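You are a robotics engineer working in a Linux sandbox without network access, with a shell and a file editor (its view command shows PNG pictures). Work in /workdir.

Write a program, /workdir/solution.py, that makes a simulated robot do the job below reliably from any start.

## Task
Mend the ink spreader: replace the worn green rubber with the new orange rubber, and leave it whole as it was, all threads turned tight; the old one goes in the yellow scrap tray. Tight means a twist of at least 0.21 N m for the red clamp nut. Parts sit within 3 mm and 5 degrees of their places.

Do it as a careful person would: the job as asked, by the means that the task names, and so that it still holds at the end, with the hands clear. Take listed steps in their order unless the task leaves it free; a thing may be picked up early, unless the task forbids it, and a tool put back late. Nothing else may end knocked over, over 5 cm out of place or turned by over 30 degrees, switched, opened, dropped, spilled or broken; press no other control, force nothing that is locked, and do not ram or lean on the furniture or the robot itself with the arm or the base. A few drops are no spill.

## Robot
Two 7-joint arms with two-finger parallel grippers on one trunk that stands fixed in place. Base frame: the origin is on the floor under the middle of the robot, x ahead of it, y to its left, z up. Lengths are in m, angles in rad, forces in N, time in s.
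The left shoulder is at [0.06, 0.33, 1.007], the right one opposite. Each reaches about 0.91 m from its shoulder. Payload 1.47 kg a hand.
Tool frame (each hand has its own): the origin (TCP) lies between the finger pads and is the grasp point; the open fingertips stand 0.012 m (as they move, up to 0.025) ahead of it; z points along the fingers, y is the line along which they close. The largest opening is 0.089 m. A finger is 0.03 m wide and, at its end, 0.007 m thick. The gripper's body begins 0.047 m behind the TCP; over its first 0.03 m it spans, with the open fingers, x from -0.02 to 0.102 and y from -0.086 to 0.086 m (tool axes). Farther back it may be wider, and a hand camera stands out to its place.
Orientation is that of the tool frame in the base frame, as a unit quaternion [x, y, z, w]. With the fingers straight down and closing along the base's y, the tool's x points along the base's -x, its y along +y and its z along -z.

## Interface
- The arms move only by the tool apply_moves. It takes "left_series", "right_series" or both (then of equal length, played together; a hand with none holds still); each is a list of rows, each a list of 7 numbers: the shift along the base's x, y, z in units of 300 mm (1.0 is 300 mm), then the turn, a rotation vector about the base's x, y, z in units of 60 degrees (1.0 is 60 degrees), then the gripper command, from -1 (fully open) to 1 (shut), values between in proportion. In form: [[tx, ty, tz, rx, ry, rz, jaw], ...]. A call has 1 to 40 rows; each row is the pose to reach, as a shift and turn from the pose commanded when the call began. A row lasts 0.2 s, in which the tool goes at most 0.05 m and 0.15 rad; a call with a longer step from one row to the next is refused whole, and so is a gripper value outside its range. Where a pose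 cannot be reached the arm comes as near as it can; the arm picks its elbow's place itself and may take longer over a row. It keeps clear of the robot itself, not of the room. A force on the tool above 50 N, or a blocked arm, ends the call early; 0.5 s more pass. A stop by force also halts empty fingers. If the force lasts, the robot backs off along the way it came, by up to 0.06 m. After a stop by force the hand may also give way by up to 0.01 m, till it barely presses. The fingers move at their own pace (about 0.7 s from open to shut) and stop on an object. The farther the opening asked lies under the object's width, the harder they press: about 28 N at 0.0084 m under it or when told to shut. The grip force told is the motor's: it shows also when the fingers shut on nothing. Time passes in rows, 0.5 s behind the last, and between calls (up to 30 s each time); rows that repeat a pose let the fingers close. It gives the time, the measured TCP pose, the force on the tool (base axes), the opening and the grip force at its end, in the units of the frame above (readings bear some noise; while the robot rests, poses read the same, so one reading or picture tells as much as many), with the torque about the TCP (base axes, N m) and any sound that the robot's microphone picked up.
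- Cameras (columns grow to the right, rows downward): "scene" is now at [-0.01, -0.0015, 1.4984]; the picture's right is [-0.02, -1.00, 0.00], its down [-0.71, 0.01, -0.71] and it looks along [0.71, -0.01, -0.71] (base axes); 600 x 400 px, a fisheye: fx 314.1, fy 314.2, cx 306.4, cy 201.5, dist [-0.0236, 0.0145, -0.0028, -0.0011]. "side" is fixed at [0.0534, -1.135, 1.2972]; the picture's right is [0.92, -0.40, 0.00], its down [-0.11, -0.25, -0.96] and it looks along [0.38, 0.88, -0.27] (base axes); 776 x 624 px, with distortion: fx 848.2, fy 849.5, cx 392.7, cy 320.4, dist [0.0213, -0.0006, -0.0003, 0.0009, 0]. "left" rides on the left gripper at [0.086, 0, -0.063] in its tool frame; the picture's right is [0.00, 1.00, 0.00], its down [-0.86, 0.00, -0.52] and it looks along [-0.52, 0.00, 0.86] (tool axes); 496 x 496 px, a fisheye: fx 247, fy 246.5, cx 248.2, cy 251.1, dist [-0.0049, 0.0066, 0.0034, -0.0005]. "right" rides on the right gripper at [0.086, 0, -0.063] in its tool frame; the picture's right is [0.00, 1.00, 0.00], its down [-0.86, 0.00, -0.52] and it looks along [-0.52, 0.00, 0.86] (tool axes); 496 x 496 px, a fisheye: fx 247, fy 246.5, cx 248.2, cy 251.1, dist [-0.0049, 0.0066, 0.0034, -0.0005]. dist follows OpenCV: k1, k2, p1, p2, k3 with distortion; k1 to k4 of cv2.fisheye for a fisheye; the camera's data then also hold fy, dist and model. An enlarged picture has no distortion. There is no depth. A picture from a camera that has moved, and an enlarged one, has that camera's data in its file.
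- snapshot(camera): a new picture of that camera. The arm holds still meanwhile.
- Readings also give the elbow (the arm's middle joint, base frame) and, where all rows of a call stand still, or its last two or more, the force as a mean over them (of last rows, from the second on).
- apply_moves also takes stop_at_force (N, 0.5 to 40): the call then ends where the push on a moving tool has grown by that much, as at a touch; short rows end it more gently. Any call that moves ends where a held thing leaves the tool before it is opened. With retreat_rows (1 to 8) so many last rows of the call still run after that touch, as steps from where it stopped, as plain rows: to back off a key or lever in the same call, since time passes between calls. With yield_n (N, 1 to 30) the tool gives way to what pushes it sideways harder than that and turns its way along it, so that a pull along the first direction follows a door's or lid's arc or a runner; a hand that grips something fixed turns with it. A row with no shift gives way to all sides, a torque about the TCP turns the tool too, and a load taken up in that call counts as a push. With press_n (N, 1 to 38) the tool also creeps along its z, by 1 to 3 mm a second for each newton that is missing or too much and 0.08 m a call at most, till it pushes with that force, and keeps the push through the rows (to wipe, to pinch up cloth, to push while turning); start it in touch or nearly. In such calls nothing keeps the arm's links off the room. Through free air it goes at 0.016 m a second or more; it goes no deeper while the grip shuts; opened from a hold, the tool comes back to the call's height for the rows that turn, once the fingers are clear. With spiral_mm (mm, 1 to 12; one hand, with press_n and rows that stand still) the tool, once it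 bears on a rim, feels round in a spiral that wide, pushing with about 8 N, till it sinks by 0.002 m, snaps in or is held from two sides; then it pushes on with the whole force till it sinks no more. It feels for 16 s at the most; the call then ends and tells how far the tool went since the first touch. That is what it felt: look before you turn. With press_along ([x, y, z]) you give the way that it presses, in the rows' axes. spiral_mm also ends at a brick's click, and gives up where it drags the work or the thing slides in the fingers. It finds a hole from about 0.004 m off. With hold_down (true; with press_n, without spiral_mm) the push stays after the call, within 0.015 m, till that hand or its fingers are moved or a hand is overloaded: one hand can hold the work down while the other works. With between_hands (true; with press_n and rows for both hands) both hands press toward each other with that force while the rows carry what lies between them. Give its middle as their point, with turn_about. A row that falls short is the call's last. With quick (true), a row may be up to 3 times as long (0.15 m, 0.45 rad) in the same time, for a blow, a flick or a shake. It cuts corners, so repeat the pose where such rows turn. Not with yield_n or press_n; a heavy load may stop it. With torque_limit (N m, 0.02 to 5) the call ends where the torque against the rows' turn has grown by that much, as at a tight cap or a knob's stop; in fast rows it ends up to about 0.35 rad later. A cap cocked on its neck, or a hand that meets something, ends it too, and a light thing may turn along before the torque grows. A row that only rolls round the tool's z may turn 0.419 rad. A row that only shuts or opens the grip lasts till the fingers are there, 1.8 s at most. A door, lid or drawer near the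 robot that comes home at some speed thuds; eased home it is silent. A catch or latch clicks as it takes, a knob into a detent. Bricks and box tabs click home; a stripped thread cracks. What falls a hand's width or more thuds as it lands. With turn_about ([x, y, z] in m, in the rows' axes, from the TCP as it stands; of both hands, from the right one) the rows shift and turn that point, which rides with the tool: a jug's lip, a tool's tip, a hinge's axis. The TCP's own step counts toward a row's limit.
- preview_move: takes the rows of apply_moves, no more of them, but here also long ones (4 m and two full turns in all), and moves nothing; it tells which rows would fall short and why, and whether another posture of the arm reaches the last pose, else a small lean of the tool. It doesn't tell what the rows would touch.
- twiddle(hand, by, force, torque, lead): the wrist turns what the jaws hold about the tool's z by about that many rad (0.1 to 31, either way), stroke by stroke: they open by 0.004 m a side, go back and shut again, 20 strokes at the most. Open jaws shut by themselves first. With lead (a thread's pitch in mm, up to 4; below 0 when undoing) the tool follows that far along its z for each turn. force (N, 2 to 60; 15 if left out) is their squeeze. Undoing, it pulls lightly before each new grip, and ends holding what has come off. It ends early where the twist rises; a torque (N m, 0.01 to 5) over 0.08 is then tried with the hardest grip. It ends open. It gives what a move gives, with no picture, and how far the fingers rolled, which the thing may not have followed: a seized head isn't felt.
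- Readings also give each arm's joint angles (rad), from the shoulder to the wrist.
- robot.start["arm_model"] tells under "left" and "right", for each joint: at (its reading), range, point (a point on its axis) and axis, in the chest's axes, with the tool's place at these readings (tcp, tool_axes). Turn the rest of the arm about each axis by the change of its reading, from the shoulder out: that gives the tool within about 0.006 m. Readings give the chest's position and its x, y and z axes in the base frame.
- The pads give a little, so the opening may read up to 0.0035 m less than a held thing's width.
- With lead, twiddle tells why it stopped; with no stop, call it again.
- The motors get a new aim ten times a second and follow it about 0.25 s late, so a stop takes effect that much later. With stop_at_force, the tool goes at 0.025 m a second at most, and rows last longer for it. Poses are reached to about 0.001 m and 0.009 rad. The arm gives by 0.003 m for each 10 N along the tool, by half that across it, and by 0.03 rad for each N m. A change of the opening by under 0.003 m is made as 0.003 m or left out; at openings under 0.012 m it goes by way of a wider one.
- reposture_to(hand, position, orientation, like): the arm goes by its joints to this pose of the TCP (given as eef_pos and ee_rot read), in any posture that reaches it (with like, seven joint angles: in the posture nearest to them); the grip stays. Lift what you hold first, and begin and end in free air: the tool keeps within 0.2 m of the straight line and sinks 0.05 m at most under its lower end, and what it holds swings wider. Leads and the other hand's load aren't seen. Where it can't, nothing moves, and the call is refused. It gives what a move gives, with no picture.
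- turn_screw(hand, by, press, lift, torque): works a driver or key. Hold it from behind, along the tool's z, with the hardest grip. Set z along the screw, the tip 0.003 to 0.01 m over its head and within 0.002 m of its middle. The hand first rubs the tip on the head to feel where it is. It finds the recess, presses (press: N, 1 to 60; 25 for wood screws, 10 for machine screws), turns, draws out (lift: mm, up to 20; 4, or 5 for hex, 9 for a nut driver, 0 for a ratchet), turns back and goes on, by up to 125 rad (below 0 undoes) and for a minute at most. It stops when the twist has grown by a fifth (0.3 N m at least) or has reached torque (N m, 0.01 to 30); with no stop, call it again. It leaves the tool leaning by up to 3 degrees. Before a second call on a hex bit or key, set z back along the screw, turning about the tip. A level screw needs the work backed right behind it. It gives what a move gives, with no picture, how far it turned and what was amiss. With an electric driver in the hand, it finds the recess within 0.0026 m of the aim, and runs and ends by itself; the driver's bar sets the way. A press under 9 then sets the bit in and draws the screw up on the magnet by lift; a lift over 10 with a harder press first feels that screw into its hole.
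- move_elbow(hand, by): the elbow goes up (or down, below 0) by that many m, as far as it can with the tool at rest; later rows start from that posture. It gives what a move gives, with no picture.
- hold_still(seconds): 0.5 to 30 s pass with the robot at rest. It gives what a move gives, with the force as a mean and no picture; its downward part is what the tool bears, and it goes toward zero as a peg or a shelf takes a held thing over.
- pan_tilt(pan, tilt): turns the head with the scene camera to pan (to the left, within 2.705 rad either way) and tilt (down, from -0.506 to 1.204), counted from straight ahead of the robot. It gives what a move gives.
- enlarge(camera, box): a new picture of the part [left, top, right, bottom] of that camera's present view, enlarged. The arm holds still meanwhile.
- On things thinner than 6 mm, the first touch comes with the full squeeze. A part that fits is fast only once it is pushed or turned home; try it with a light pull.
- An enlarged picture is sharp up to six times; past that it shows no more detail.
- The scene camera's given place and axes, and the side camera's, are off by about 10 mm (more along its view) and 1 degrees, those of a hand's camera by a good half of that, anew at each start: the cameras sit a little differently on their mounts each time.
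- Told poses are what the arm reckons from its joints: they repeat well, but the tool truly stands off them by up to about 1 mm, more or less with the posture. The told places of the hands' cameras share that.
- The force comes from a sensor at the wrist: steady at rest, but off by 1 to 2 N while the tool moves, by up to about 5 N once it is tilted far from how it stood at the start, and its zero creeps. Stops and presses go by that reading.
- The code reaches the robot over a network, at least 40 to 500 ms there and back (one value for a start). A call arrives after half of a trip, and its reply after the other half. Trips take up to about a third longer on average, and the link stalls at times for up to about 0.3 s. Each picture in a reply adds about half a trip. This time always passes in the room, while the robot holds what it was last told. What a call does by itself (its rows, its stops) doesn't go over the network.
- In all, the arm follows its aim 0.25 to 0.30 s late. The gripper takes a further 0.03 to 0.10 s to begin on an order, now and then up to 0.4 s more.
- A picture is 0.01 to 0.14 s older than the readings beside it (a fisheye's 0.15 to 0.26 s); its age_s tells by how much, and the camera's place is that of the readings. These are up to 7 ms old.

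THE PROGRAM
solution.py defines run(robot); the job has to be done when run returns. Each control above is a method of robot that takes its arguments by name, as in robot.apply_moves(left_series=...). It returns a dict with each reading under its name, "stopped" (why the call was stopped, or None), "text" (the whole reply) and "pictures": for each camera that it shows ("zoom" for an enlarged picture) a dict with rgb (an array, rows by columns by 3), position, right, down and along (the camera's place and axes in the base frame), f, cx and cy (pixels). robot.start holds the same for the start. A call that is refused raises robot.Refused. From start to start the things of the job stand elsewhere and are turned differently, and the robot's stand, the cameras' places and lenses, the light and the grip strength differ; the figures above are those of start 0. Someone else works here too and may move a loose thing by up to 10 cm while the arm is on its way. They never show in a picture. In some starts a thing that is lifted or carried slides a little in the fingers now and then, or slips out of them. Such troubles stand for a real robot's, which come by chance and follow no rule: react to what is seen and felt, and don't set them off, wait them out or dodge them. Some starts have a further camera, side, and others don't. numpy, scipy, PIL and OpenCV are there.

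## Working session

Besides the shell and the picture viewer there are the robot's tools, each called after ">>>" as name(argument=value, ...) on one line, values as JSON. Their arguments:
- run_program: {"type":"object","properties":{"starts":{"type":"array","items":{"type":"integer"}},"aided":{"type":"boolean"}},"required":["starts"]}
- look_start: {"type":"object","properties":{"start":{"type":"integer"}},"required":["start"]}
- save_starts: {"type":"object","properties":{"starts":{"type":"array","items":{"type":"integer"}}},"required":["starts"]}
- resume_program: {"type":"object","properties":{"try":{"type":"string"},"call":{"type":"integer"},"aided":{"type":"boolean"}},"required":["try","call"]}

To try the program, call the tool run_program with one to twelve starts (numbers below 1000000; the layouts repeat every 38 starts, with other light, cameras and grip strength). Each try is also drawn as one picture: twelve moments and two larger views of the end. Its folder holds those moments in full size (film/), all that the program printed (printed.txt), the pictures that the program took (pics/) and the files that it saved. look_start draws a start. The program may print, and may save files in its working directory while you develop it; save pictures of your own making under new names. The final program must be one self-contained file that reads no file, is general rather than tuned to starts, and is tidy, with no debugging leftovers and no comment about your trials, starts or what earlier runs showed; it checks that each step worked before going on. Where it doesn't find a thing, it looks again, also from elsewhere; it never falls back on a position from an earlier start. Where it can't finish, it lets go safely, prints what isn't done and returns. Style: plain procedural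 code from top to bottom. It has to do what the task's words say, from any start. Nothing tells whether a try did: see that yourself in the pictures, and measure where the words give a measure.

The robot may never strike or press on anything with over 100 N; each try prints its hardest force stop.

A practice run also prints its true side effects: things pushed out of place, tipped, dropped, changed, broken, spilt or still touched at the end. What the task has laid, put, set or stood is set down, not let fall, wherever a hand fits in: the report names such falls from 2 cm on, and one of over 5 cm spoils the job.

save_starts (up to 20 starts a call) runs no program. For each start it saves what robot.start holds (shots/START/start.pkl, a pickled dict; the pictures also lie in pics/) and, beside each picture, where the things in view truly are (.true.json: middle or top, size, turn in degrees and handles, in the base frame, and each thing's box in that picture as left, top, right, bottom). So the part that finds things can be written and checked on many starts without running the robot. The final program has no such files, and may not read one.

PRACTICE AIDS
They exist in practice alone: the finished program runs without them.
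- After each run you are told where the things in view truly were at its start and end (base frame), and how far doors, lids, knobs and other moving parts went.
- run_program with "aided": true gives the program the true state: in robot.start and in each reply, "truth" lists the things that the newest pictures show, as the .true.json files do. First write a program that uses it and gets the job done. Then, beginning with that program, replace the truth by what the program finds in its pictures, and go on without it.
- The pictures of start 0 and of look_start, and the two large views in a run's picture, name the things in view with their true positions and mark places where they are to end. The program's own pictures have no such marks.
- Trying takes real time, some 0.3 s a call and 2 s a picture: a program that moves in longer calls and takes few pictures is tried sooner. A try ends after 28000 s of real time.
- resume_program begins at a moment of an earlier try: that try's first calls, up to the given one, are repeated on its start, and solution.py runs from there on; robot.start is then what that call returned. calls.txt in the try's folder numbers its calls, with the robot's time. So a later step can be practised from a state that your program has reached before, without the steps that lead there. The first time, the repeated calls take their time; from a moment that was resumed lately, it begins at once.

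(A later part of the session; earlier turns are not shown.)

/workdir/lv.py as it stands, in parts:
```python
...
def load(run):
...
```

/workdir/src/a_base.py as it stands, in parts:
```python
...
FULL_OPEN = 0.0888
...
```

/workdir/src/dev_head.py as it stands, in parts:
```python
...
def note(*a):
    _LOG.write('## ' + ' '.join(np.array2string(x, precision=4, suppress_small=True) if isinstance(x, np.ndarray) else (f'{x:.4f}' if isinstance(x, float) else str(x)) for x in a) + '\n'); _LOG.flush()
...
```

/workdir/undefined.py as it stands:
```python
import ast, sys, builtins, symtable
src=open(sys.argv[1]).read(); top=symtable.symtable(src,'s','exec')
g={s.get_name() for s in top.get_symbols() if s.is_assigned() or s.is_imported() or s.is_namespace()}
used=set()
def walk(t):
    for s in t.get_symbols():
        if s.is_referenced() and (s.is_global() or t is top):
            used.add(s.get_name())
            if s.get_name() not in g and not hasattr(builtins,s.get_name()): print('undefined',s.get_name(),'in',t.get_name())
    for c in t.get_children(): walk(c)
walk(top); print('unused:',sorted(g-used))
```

```bash
cd /workdir; grep -E '^##|truth:' runs/031_start805/log.txt | cut -c1-170 | head -120
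```

```text
## STEP put the new rubber on 2 550.7000
      truth: holder [0.629, -0.099, 0.868] -60/0; new [0.56, 0.003, 0.881] -69/25; bar [0.649, -0.087, 0.876] -61/0; nut [0.613, -0.013, 0.856] -118/0; nut [0.693, -0.164
## holder [ 0.5968 -0.1181  0.5236] 0.5843 [ 0.5972 -0.1171  0.5163] [1.     0.8611 0.7222 1.     0.375  0.2917]
## see the new rubber 0.7761 [ 0.5688  0.0065  0.3718  0.8801 -0.0647 -0.387 ] [0.9722 0.9861 0.5556 1.     1.     1.    ]
## see the new rubber 0.7744 [ 0.5688  0.0065  0.3717  0.8801 -0.065  -0.3839] [0.9861 0.9861 0.5556 1.     1.     1.    ]
      truth: bar [0.65, -0.087, 0.876] -61/0
## grip [ 1.2084 -1.6987 -6.0874 -1.5957 -5.5561 -0.0213] [0.7222 0.7083 0.5556    nan 0.5417    nan]
## PRINT Trouble: the new rubber slipped from the fingers.
      truth: new [0.541, -0.006, 0.88] -63/13; bar [0.651, -0.087, 0.876] -63/0; board [0.563, 0.19, 0.858] -79/0
## holder [ 0.5972 -0.1171  0.5236] 0.6108 [ 0.5973 -0.1173  0.5197] [0.9167 0.8472 0.5278 1.     0.625  0.5833]
## see the new rubber 0.7358 [ 0.5548 -0.0117  0.4566  0.8958 -0.201   0.0839] [0.8889 0.8889 0.6111    nan 0.4167 0.625 ]
## see the new rubber 0.7389 [ 0.5392 -0.0205  3.5974  0.8935  0.1789 -0.    ] [0.9028 0.7778    nan 0.9444 0.7083 0.6667]
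## see the new rubber 0.6955 [ 0.5243 -0.0117  3.5343  0.8585  0.0008  0.    ] [0.6667 0.9722 0.6111 0.5556 0.7083 0.75  ]
## see the new rubber 0.7518 [ 0.5512 -0.0163  0.3932  0.8757  0.0006  0.    ] [0.9861 0.4306 0.6667 0.5278 0.75   0.4167]
## see the new rubber 0.6646 [ 0.5555 -0.0089  0.4589  0.8951 -0.2117 -0.5175] [0.875  0.9722 0.5833    nan 0.2917 0.4583]
## see the new rubber 0.7006 [ 0.5345 -0.0126  3.6018  0.881   0.172   0.    ] [0.3472 0.6111 0.8333 0.9167 0.625  0.375 ]
## see the new rubber 0.6945 [ 0.5418  0.0095  0.463   0.8998 -0.2225  0.3407] [0.9861 0.9444    nan 0.4167 0.5833 0.5   ]
## see the new rubber 0.7447 [ 0.5434 -0.0059  0.4126  0.8406  0.1673  0.1677] [0.9722 0.6667 1.     0.6944 0.5833 0.625 ]
## see the new rubber 0.7184 [ 0.5547 -0.0069  0.4965  0.874  -0.0004 -0.0001] [0.4583 0.9861 0.8889 0.5833 0.5833 0.5417]
## see the new rubber 0.7588 [ 0.5383 -0.0188  3.6289  0.8882  0.0569  0.    ] [1.     0.3333 0.5833 0.9722 0.875  0.7917]
## see the new rubber 0.6638 [ 0.5496 -0.0236  0.422   0.8406  0.0205 -0.    ] [0.8889 0.5417 0.6111    nan 0.5833 0.5833]
## see the new rubber 0.6559 [ 0.5277 -0.0338  3.5573  0.8471 -0.1364 -0.2499] [0.6528 0.7083    nan 0.8056 0.4583 0.5   ]
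## see the new rubber 0.7161 [ 0.5314 -0.0183  3.5562  0.8602 -0.0545 -0.0001] [0.5417 0.9861    nan 0.4722 0.6667 0.75  ]
## see the new rubber 0.6458 [ 0.5308 -0.0113  3.561   0.874  -0.0338 -0.    ] [0.3889 0.9444    nan 0.6667 0.5417 0.625 ]
## see the new rubber 0.5577 [ 0.5294 -0.001   3.5659  0.89   -0.0051 -0.    ] [0.4444 0.875     nan 0.6111 0.3333 0.7083]
## on edge 0.3371 [ 0.5556 -0.0823  0.4243  0.906  -0.      0.    ] [0.0278 0.3056 0.9167    nan]
## see the new rubber 0.7508 [ 0.5444  0.0021  0.43    0.867   0.1389 -0.    ] [0.9861 0.4583 0.9722 0.1667 0.3333 0.5417]
## see the new rubber 0.7360 [ 0.5446  0.0011  0.4299  0.8623  0.1549 -0.    ] [0.9028 0.4306 0.9722 0.1389 0.4583 0.5   ]
## see the new rubber 0.7610 [ 0.545   0.0008  0.4328  0.8646  0.1181 -0.    ] [0.875  0.5    0.9444 0.0833 0.4583 0.4583]
## see the new rubber 0.7699 [ 0.5446  0.0022  0.4335  0.8693  0.119  -0.    ] [0.9861 0.4028 0.9722 0.3889 0.3333 0.2917]
## see the new rubber 0.7546 [ 0.547   0.0009  0.454   0.8833 -0.0805 -0.    ] [0.9306 0.5556 1.     0.1944 0.4583 0.5833]
## see the new rubber 0.7376 [ 0.5409 -0.0038  0.4255  0.8405  0.0038  0.    ] [1.     0.6667 0.9444 0.6111 0.4167 0.625 ]
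## see the new rubber 0.7286 [ 0.5409 -0.0037  0.4262  0.8406  0.0008  0.    ] [1.     0.625  0.9444 0.3889 0.5    0.5833]
## see the new rubber 0.7657 [ 0.5444 -0.0077  0.3931  0.852   0.2114  0.0805] [1.     0.5139 0.8611 0.5278 0.4583 0.7083]
## see the new rubber 0.7677 [ 0.5451 -0.007   0.4     0.854   0.1665 -0.    ] [1.     0.4028 0.8056 0.5833 0.4583 0.625 ]
## see the new rubber 0.7750 [ 0.551  -0.0055  0.4541  0.889  -0.0592 -0.    ] [0.5972 0.625  1.     0.7222 0.4167 0.2917]
## see the new rubber 0.6731 [ 0.5482 -0.0192  0.4248  0.8407  0.0142 -0.    ] [0.9722 0.4861 0.4167    nan 0.7917 0.625 ]
## see the new rubber 0.6630 [ 0.5455 -0.0266  0.4221  0.8416  0.1145  0.    ] [0.6528 0.5972 0.7778    nan 0.4583 0.625 ]
## see the new rubber 0.7401 [ 0.5305 -0.0163  3.5617  0.8595 -0.0414 -0.    ] [0.5278 0.9861    nan 0.6944 0.6667 0.7917]
## see the new rubber 0.6414 [ 0.5308 -0.011   3.5628  0.8739 -0.0361 -0.    ] [0.375  0.9444    nan 0.4722 0.5417 0.625 ]
## see the new rubber 0.5507 [ 0.5281  0.0012  3.5681  0.889  -0.0056  0.    ] [0.3333 0.9306    nan 0.5556 0.4167 0.5   ]
## on edge 0.3299 [ 0.5559 -0.0829  0.429   0.906   0.      0.    ] [0.0417 0.25   0.8889    nan]
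## see the new rubber 0.7564 [0.5479 0.0038 0.4885 0.8654 0.1515 0.1463] [0.3611 0.9861 1.     0.2778 0.375  0.375 ]
## see the new rubber 0.7598 [0.5482 0.0036 0.4893 0.8647 0.1459 0.147 ] [0.4167 0.9722 1.     0.3333 0.375  0.4583]
## see the new rubber 0.7654 [0.548  0.0039 0.4884 0.8655 0.1499 0.1416] [0.4028 0.9583 1.     0.3333 0.3333 0.3333]
## see the new rubber 0.7753 [ 0.5453  0.001   0.4372  0.8705  0.0713 -0.    ] [0.9583 0.4583 1.     0.3056 0.5    0.3333]
## see the new rubber 0.7580 [ 0.5451  0.0046  0.4603  0.889  -0.0001  0.    ] [0.6528 0.5556 1.     0.1389 0.3333 0.1667]
## see the new rubber 0.7396 [ 0.5412 -0.0037  0.4242  0.8404  0.0043  0.    ] [1.     0.5833 0.9444 0.5556 0.8333 0.75  ]
## see the new rubber 0.7315 [ 0.5413 -0.0038  0.4232  0.8404  0.0095  0.    ] [1.     0.5972 0.9444 0.6111 0.7083 0.7917]
## see the new rubber 0.7619 [ 0.5451 -0.0048  0.4253  0.8589  0.0057  0.    ] [1.     0.3472 0.9444 0.3889 0.375  0.7083]
## see the new rubber 0.7659 [ 0.5451 -0.0066  0.4051  0.8537  0.1372  0.    ] [0.9861 0.5278 0.7778 0.5556 0.4167 0.75  ]
## see the new rubber 0.7828 [ 0.551  -0.0057  0.4456  0.889  -0.058  -0.    ] [0.8333 0.4861 1.     0.8056 0.5417 0.2083]
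## see the new rubber 0.6704 [ 0.544  -0.0233  0.4252  0.8384  0.1148 -0.    ] [0.5833 0.6389 0.5556 0.6111 0.7083 0.7917]
## see the new rubber 0.6623 [ 0.5467 -0.0171  0.423   0.8404  0.0151 -0.    ] [0.9722 0.5556 0.5833    nan 0.5    0.7083]
## see the new rubber 0.7326 [ 0.53   -0.0159  3.5595  0.859  -0.042  -0.    ] [0.4722 1.        nan 0.5    0.5833 0.75  ]
## see the new rubber 0.6348 [ 0.5303 -0.0107  3.5592  0.8738 -0.0451 -0.    ] [0.5417 0.9583    nan 0.6944 0.4583 0.6667]
## see the new rubber 0.5514 [ 0.5292 -0.0006  3.5625  0.8899 -0.0232 -0.    ] [0.5139 0.9167    nan 0.6111 0.5    0.5417]
## on edge 0.3375 [ 0.5558 -0.0828  0.428   0.906   0.     -0.    ] [0.0278 0.2361 0.8333    nan]
## see the new rubber 0.7507 [ 0.5444  0.0014  0.4298  0.8642  0.1479 -0.    ] [0.9861 0.3889 0.9167 0.25   0.5417 0.4167]
## see the new rubber 0.7487 [ 0.5472 -0.0098  0.4428  0.8404  0.0012 -0.    ] [0.8889 0.4583 1.     0.2778 0.7917 0.5417]
## see the new rubber 0.7566 [ 0.5446  0.0014  0.4317  0.8646  0.1431 -0.    ] [0.9583 0.4444 0.9722 0.4722 0.5    0.4583]
## see the new rubber 0.7731 [ 0.5452  0.0015  0.4412  0.8711  0.0753 -0.    ] [0.9167 0.4028 0.9722 0.25   0.4167 0.3333]
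## see the new rubber 0.7563 [ 0.5463  0.0007  0.4446  0.8752 -0.0001 -0.    ] [0.9444 0.3611 0.9722 0.1944 0.3333 0.4167]
## see the new rubber 0.7388 [ 0.5413 -0.0042  0.4265  0.8404  0.0002  0.    ] [1.     0.5    1.     0.6389 0.8333 0.5833]
## see the new rubber 0.7274 [ 0.5413 -0.0041  0.4242  0.8403  0.0048  0.    ] [0.9861 0.4722 1.     0.4167 0.625  0.7083]
## see the new rubber 0.7633 [ 0.5441 -0.0079  0.3898  0.8464  0.2268  0.    ] [1.     0.5139 0.6944 0.7222 0.375  0.8333]
## see the new rubber 0.7629 [ 0.5453 -0.0074  0.4006  0.8519  0.1697 -0.    ] [0.9722 0.4583 0.7778 0.6667 0.3333 0.5   ]
## see the new rubber 0.7778 [ 0.5515 -0.0055  0.4616  0.889  -0.0634 -0.    ] [0.375  0.9444 1.     0.6111 0.4167 0.375 ]
## PRINT Trouble: the new rubber cannot be measured.
## holder [ 0.5973 -0.1173  0.5236] 0.6097 [ 0.5972 -0.1173  0.5216] [0.8472 0.875  0.4722 1.     0.5833 0.5   ]
## see the new rubber 0.6724 [ 0.5471 -0.0175  0.4213  0.8404  0.0255 -0.    ] [0.8611 0.4861 0.5278    nan 0.4167 0.75  ]
## see the new rubber 0.6662 [ 0.5468 -0.0169  0.426   0.8404 -0.0001 -0.    ] [0.9306 0.625  0.5833    nan 0.7083 0.7917]
## see the new rubber 0.7332 [ 0.5304 -0.016   3.5584  0.8595 -0.0456 -0.    ] [0.5139 1.     0.3333 0.6111 0.6667 0.75  ]
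## see the new rubber 0.6493 [ 0.5309 -0.0111  3.5602  0.8739 -0.0415 -0.    ] [0.375  0.9444    nan 0.5556 0.5833 0.8333]
## see the new rubber 0.5612 [ 0.5295 -0.001   3.5631  0.8896 -0.0287 -0.0001] [0.4306 0.9167    nan 0.6944 0.6667 0.5417]
## on edge 0.3406 [ 0.5558 -0.0824  0.4246  0.906  -0.      0.    ] [0.0417 0.2917 0.75      nan]
## see the new rubber 0.7441 [ 0.5444  0.0022  0.4301  0.8681  0.1213 -0.1037] [0.9861 0.4861 1.     0.25   0.4583 0.625 ]
## see the new rubber 0.7515 [ 0.5472 -0.0101  0.4423  0.8404 -0.0002 -0.    ] [0.9444 0.5139 0.8611 0.3333 0.8333 0.5417]
## see the new rubber 0.7571 [ 0.5446  0.0018  0.4304  0.8672  0.1169 -0.0955] [0.9861 0.4583 1.     0.3056 0.4583 0.625 ]
## see the new rubber 0.7647 [ 0.5454  0.001   0.4383  0.8705  0.0611 -0.    ] [0.9583 0.4444 0.9722 0.3611 0.5    0.375 ]
## see the new rubber 0.7547 [ 0.5456  0.0052  0.4722  0.889  -0.0003  0.    ] [0.375  0.8194 1.     0.1944 0.3333 0.25  ]
## see the new rubber 0.7383 [ 0.5412 -0.0041  0.4252  0.8404  0.0002  0.    ] [1.     0.6667 1.     0.6111 0.7917 0.625 ]
## see the new rubber 0.7328 [ 0.5411 -0.004   0.4229  0.8402  0.0036  0.    ] [1.     0.5972 0.9722 0.5278 0.7083 0.625 ]
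## see the new rubber 0.7677 [ 0.5443 -0.0078  0.3902  0.8519  0.2076  0.1027] [1.     0.4861 0.8056 0.6944 0.4583 0.7083]
## see the new rubber 0.7643 [ 0.5512 -0.0037  0.4685  0.8723  0.0011 -0.    ] [0.4583 1.     1.     0.5833 0.375  0.75  ]
## see the new rubber 0.7783 [ 0.5515 -0.0054  0.4603  0.889  -0.0662  0.    ] [0.375  0.9444 1.     0.6667 0.5    0.2083]
## see the new rubber 0.6684 [ 0.5475 -0.0191  0.4206  0.8405  0.0228 -0.    ] [0.9722 0.5833 0.2778    nan 0.5    0.5417]
## see the new rubber 0.6610 [ 0.5428 -0.0236  0.4187  0.8414  0.0635 -0.    ] [0.5556 0.6111 0.75      nan 0.6667 0.75  ]
## see the new rubber 0.7289 [ 0.5347 -0.0329  3.5253  0.8577 -0.2828 -0.    ] [0.5556 0.3194    nan 0.7222 0.75   0.7917]
## see the new rubber 0.6459 [ 0.53   -0.0099  3.5592  0.8739 -0.041   0.    ] [0.4861 0.9444    nan 0.6389 0.4583 0.6667]
## see the new rubber 0.5556 [ 0.5291 -0.0005  3.5666  0.8904 -0.0033 -0.    ] [0.375  0.8889    nan 0.6667 0.2917 0.625 ]
## on edge 0.3330 [ 0.5548 -0.0803  0.4322  0.906   0.      0.    ] [0.0556 0.2083 0.6389    nan]
## see the new rubber 0.7439 [ 0.5446  0.0018  0.4285  0.8654  0.1535 -0.    ] [0.9444 0.3611 0.9444 0.3056 0.5    0.375 ]
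## see the new rubber 0.7496 [ 0.545   0.0016  0.4295  0.865   0.1416 -0.0809] [0.9722 0.4167 1.     0.3611 0.5833 0.375 ]
## see the new rubber 0.7642 [ 0.5444  0.0042  0.4297  0.8747  0.1272 -0.0843] [1.     0.4306 1.     0.5    0.5    0.375 ]
## see the new rubber 0.7703 [ 0.5447  0.0031  0.4304  0.8724  0.1206 -0.    ] [1.     0.4583 0.9722 0.5278 0.5833 0.1667]
## see the new rubber 0.7639 [ 0.5456  0.0048  0.4482  0.889  -0.0003 -0.    ] [0.9028 0.4028 1.     0.2778 0.375  0.375 ]
## see the new rubber 0.7341 [ 0.5413 -0.0042  0.4244  0.8403  0.0002  0.    ] [0.9861 0.6667 0.9722 0.5278 0.7083 0.75  ]
## see the new rubber 0.7220 [ 0.5413 -0.0042  0.4246  0.8403  0.0002  0.    ] [1.     0.6111 0.9722 0.6111 0.625  0.7917]
## see the new rubber 0.7610 [ 0.5448 -0.0078  0.394   0.8532  0.1853  0.0854] [1.     0.5139 0.75   0.8056 0.375  0.875 ]
## see the new rubber 0.7662 [ 0.5512 -0.0038  0.4675  0.8693  0.0028 -0.    ] [0.4583 0.9722 1.     0.5556 0.5    0.7917]
## see the new rubber 0.7733 [ 0.5517 -0.0057  0.4602  0.889  -0.0638  0.    ] [0.375  0.8056 1.     0.7778 0.4583 0.3333]
## see the new rubber 0.6708 [ 0.5473 -0.019   0.4212  0.8403  0.0259 -0.    ] [0.9167 0.5694 0.5556    nan 0.7083 0.5417]
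## see the new rubber 0.6654 [ 0.5303 -0.0252  3.5668  0.8403 -0.0051 -0.    ] [0.5556 0.9028    nan 0.4444 0.5833 0.6667]
## see the new rubber 0.7335 [ 0.5305 -0.017   3.5582  0.8595 -0.0467 -0.    ] [0.5694 1.        nan 0.75   0.7083 0.8333]
## see the new rubber 0.6528 [ 0.5306 -0.0113  3.5605  0.874  -0.0437 -0.    ] [0.4167 0.8889    nan 0.6111 0.625  0.75  ]
## see the new rubber 0.5628 [ 0.5286  0.0019  3.5742  0.8933  0.0326 -0.    ] [0.3333 0.9167    nan 0.5833 0.4583 0.6667]
## see the new rubber 0.6985 [ 0.5306 -0.0125  3.5771  0.8599  0.0002 -0.0001] [0.5417 0.9722 0.4722 0.9722 0.625  0.4167]
## see the new rubber 0.7337 [ 0.5468 -0.0097  0.4113  0.8522  0.1688  0.1363] [0.7361 0.5556 1.     0.7778 0.4167 0.625 ]
## see the new rubber 0.7318 [ 0.5467 -0.0096  0.412   0.8522  0.1663  0.1383] [0.8056 0.5694 1.     0.7778 0.25   0.6667]
## see the new rubber 0.6890 [ 0.5357 -0.0212  3.5634  0.8716 -0.0985 -0.1108] [0.3889 0.8889 0.7222 1.     0.5833 0.5   ]
## see the new rubber 0.7044 [ 0.5348 -0.0135  3.6018  0.8869  0.1976 -0.    ] [0.4861 1.     0.4167 1.     0.6667 0.4583]
## see the new rubber 0.6699 [ 0.5518 -0.024   0.4228  0.8523  0.0125  0.    ] [1.     0.5556 0.7222    nan 0.625  0.5417]
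## see the new rubber 0.6593 [ 0.5414 -0.001   0.422   0.8522  0.0158  0.    ] [1.     0.6111 0.8611 0.6389 0.75   0.6667]
## see the new rubber 0.6732 [ 0.5282 -0.0125  3.5668  0.8591 -0.0002  0.    ] [0.5556 1.     0.5278 0.8611 0.5    0.6667]
## see the new rubber 0.7437 [ 0.537  -0.0257  3.5632  0.874  -0.0166 -0.    ] [0.4444 0.9861    nan 0.1111 0.75   0.625 ]
## see the new rubber 0.5985 [ 0.5443  0.0016  0.4632  0.8971 -0.2102  0.3621] [0.9583 0.9583 0.6389    nan 0.5833 0.375 ]
      truth: new [0.54, -0.007, 0.88] -63/13
## grip [ -0.4591   1.292   21.8076  -2.3901 102.3437  -0.0302] [0.2222 0.3333 0.5556    nan 0.6667    nan]
## PRINT Trouble: the new rubber lay askew.
```

```bash
cd /workdir; grep -E 'take_hold|blocked' runs/030_start803/log.txt | sed 's/apply //; s/ g=.*!!/ !!/; s/ g=.*//' | cut -c1-190 | head -24
```

```text
20 travel<take_hold<grip_strip l t=519.0 p=[0.557, -0.0285, 0.9262] yaw=77.8 pit=-0.0 F=[-0.2, -0.5, 0.2] T=[0.09, -0.02, -0.01] w=0.0624
21 hold_ rest<take_hold<grip_strip l t=520.1 p=[0.557, -0.0287, 0.9262] yaw=77.8 pit=-0.0 F=[-0.2, -0.5, 0.1] T=[0.09, -0.02, -0.01] w=0.0624
22 take_hold<grip_strip<take_strip l t=522.5 p=[0.557, -0.0288, 0.9001] yaw=77.8 pit=-0.0 F=[0.4, -0.9, 1.0] T=[0.12, -0.05, -0.01] w=0.0627 !! stopped in row 7 (left hand): the force on the
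23 take_hold<grip_strip<take_strip l t=523.4 p=[0.5576, -0.0288, 0.8995] yaw=77.8 pit=0.1 F=[0.1, 0.2, 4.6] T=[0.11, -0.15, -0.01] w=0.0627
## blocked the new rubber 0.0680
29 travel<take_hold<grip_strip l t=532.1 p=[0.5503, -0.0619, 0.9277] yaw=77.8 pit=-0.2 F=[-0.2, -0.5, 0.1] T=[0.1, -0.01, 0.0] w=0.0624
30 hold_ rest<take_hold<grip_strip l t=533.2 p=[0.5503, -0.062, 0.9278] yaw=77.8 pit=-0.2 F=[-0.2, -0.6, 0.1] T=[0.1, -0.01, 0.0] w=0.0624
31 take_hold<grip_strip<take_strip l t=535.3 p=[0.551, -0.0626, 0.8995] yaw=77.8 pit=-0.0 F=[-0.5, -0.2, 3.7] T=[0.07, -0.13, -0.01] w=0.0627
## blocked the new rubber 0.0350
37 travel<take_hold<grip_strip l t=551.0 p=[0.5637, -0.0018, 0.9274] yaw=77.7 pit=-0.1 F=[-0.1, -0.6, 0.1] T=[0.1, 0.0, -0.01] w=0.0615
38 hold_ rest<take_hold<grip_strip l t=552.1 p=[0.5637, -0.0018, 0.9275] yaw=77.7 pit=-0.1 F=[-0.1, -0.6, 0.1] T=[0.09, -0.01, -0.01] w=0.0615
39 take_hold<grip_strip<take_strip l t=554.2 p=[0.5639, -0.0019, 0.9072] yaw=77.7 pit=-0.1 F=[-0.4, -0.6, 0.9] T=[0.13, 0.02, -0.01] w=0.0621 !! stopped in row 7 (left hand): the force on th
40 take_hold<grip_strip<take_strip l t=555.4 p=[0.5639, -0.0019, 0.9072] yaw=77.7 pit=-0.1 F=[0.2, -0.8, 0.9] T=[0.14, -0.01, -0.01] w=0.0615 !! stopped in row 2 (left hand): the force on th
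## blocked the new rubber 0.0960
46 travel<take_hold<grip_strip l t=575.0 p=[0.5219, -0.1894, 0.9282] yaw=77.7 pit=-0.1 F=[-0.1, -0.7, 0.3] T=[0.11, -0.01, -0.01] w=0.0615
47 hold_ rest<take_hold<grip_strip l t=576.2 p=[0.522, -0.1893, 0.9282] yaw=77.7 pit=-0.1 F=[-0.1, -0.8, 0.1] T=[0.14, -0.01, -0.01] w=0.0615
48 take_hold<grip_strip<take_strip l t=578.3 p=[0.5219, -0.1892, 0.8983] yaw=77.7 pit=-0.1 F=[-0.2, -0.8, 0.3] T=[0.14, -0.02, -0.01] w=0.0615
49 set_jaws<take_hold<grip_strip l t=579.9 p=[0.5219, -0.1896, 0.8984] yaw=77.7 pit=-0.1 F=[0.0, -1.9, 1.5] T=[0.18, -0.01, -0.01] w=0.0473
69 travel<take_hold<grip_strip l t=610.6 p=[0.5531, 0.2969, 0.9191] yaw=89.2 pit=-0.0 F=[-0.1, -0.8, 0.3] T=[0.14, -0.01, -0.01] w=0.0621
70 hold_ rest<take_hold<grip_strip l t=611.8 p=[0.5532, 0.2969, 0.9194] yaw=89.2 pit=-0.0 F=[-0.1, -0.8, 0.4] T=[0.14, -0.02, -0.01] w=0.0621
71 take_hold<grip_strip<take_strip l t=613.9 p=[0.5538, 0.297, 0.8897] yaw=89.2 pit=-0.0 F=[-0.1, -0.8, 0.4] T=[0.14, -0.01, -0.01] w=0.0621
72 set_jaws<take_hold<grip_strip l t=615.5 p=[0.5538, 0.297, 0.89] yaw=89.2 pit=-0.2 F=[0.0, -0.9, 0.6] T=[0.17, 0.0, -0.01] w=0.0464
107 travel<take_hold<grip_strip l t=660.3 p=[0.5879, -0.0031, 0.9271] yaw=79.0 pit=-0.1 F=[-0.2, -0.8, 0.3] T=[0.14, -0.01, -0.01] w=0.0399
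108 hold_ rest<take_hold<grip_strip l t=661.4 p=[0.5879, -0.0032, 0.9272] yaw=79.0 pit=-0.1 F=[-0.1, -0.8, 0.2] T=[0.13, -0.01, 0.0] w=0.0399
```

```bash
cd /workdir; cp src/fuzz.py src/fuzz_old.py; cat > src/fuzz.py <<'E'

# ---- practice only: let things fall early in a carry
_play = play
_F = {}
def play(hand, rows, **options):
    if 'rng' not in _F:
        _F['rng'] = np.random.default_rng(int(abs(sum(hand['robot'].start['left_eef_pos'])) * 1e4) + FUZZ_SEED); _F['seen'] = set()
    rng = _F['rng']; way = np.linalg.norm(rows[-1][:3]) * 0.3; load = hand['load']
    if load and 'fuzz' not in load:
        key = (load['name'], hand['name'], _F.get('phase'))
        load['fuzz'] = rng.uniform(*FUZZ_D) if key not in _F['seen'] and rng.random() < FUZZ_W.get(load['name'], 0) else 9
        _F['seen'].add(key)
    if load and hand['width'] == 0 and not options.get('stop_at_force'):
        if way > load['fuzz']:
            share = load['fuzz'] / way; load['fuzz'] = 9
            end = np.array(rows[-1][:6]) * share; n = max(2, len(rows))
            first = [[*map(float, end * k / n), 1.0] for k in range(1, n + 1)]
            opened = [*map(float, end), 1 - 2 * (hand['load']['width'] + 0.008) / FULL_OPEN]
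            note('FUZZ drop', hand['load']['name'], share)
            return _play(hand, first + [opened] * 3 + [[*map(float, end), 1.0]])
        load['fuzz'] -= way
    return _play(hand, rows, **options)
_put_nut_on = put_nut_on
class _End(Exception): pass
def put_nut_on(hand, job):
    if FUZZ_STOP: raise _End()
    _F['phase'] = 1
    _put_nut_on(hand, job)
_attempt = attempt
def attempt(*a):
    try: return _attempt(*a)
    except _End: return False
E
FUZZ="FUZZ_SEED, FUZZ_STOP, FUZZ_D, FUZZ_W = 1, True, (0.02, 0.11), {'the worn rubber': 0.8, 'the new rubber': 0.8, 'the clamp bar': 0.7}" ./build.py dev
```

```text
unused: []
1551 solution.py
```

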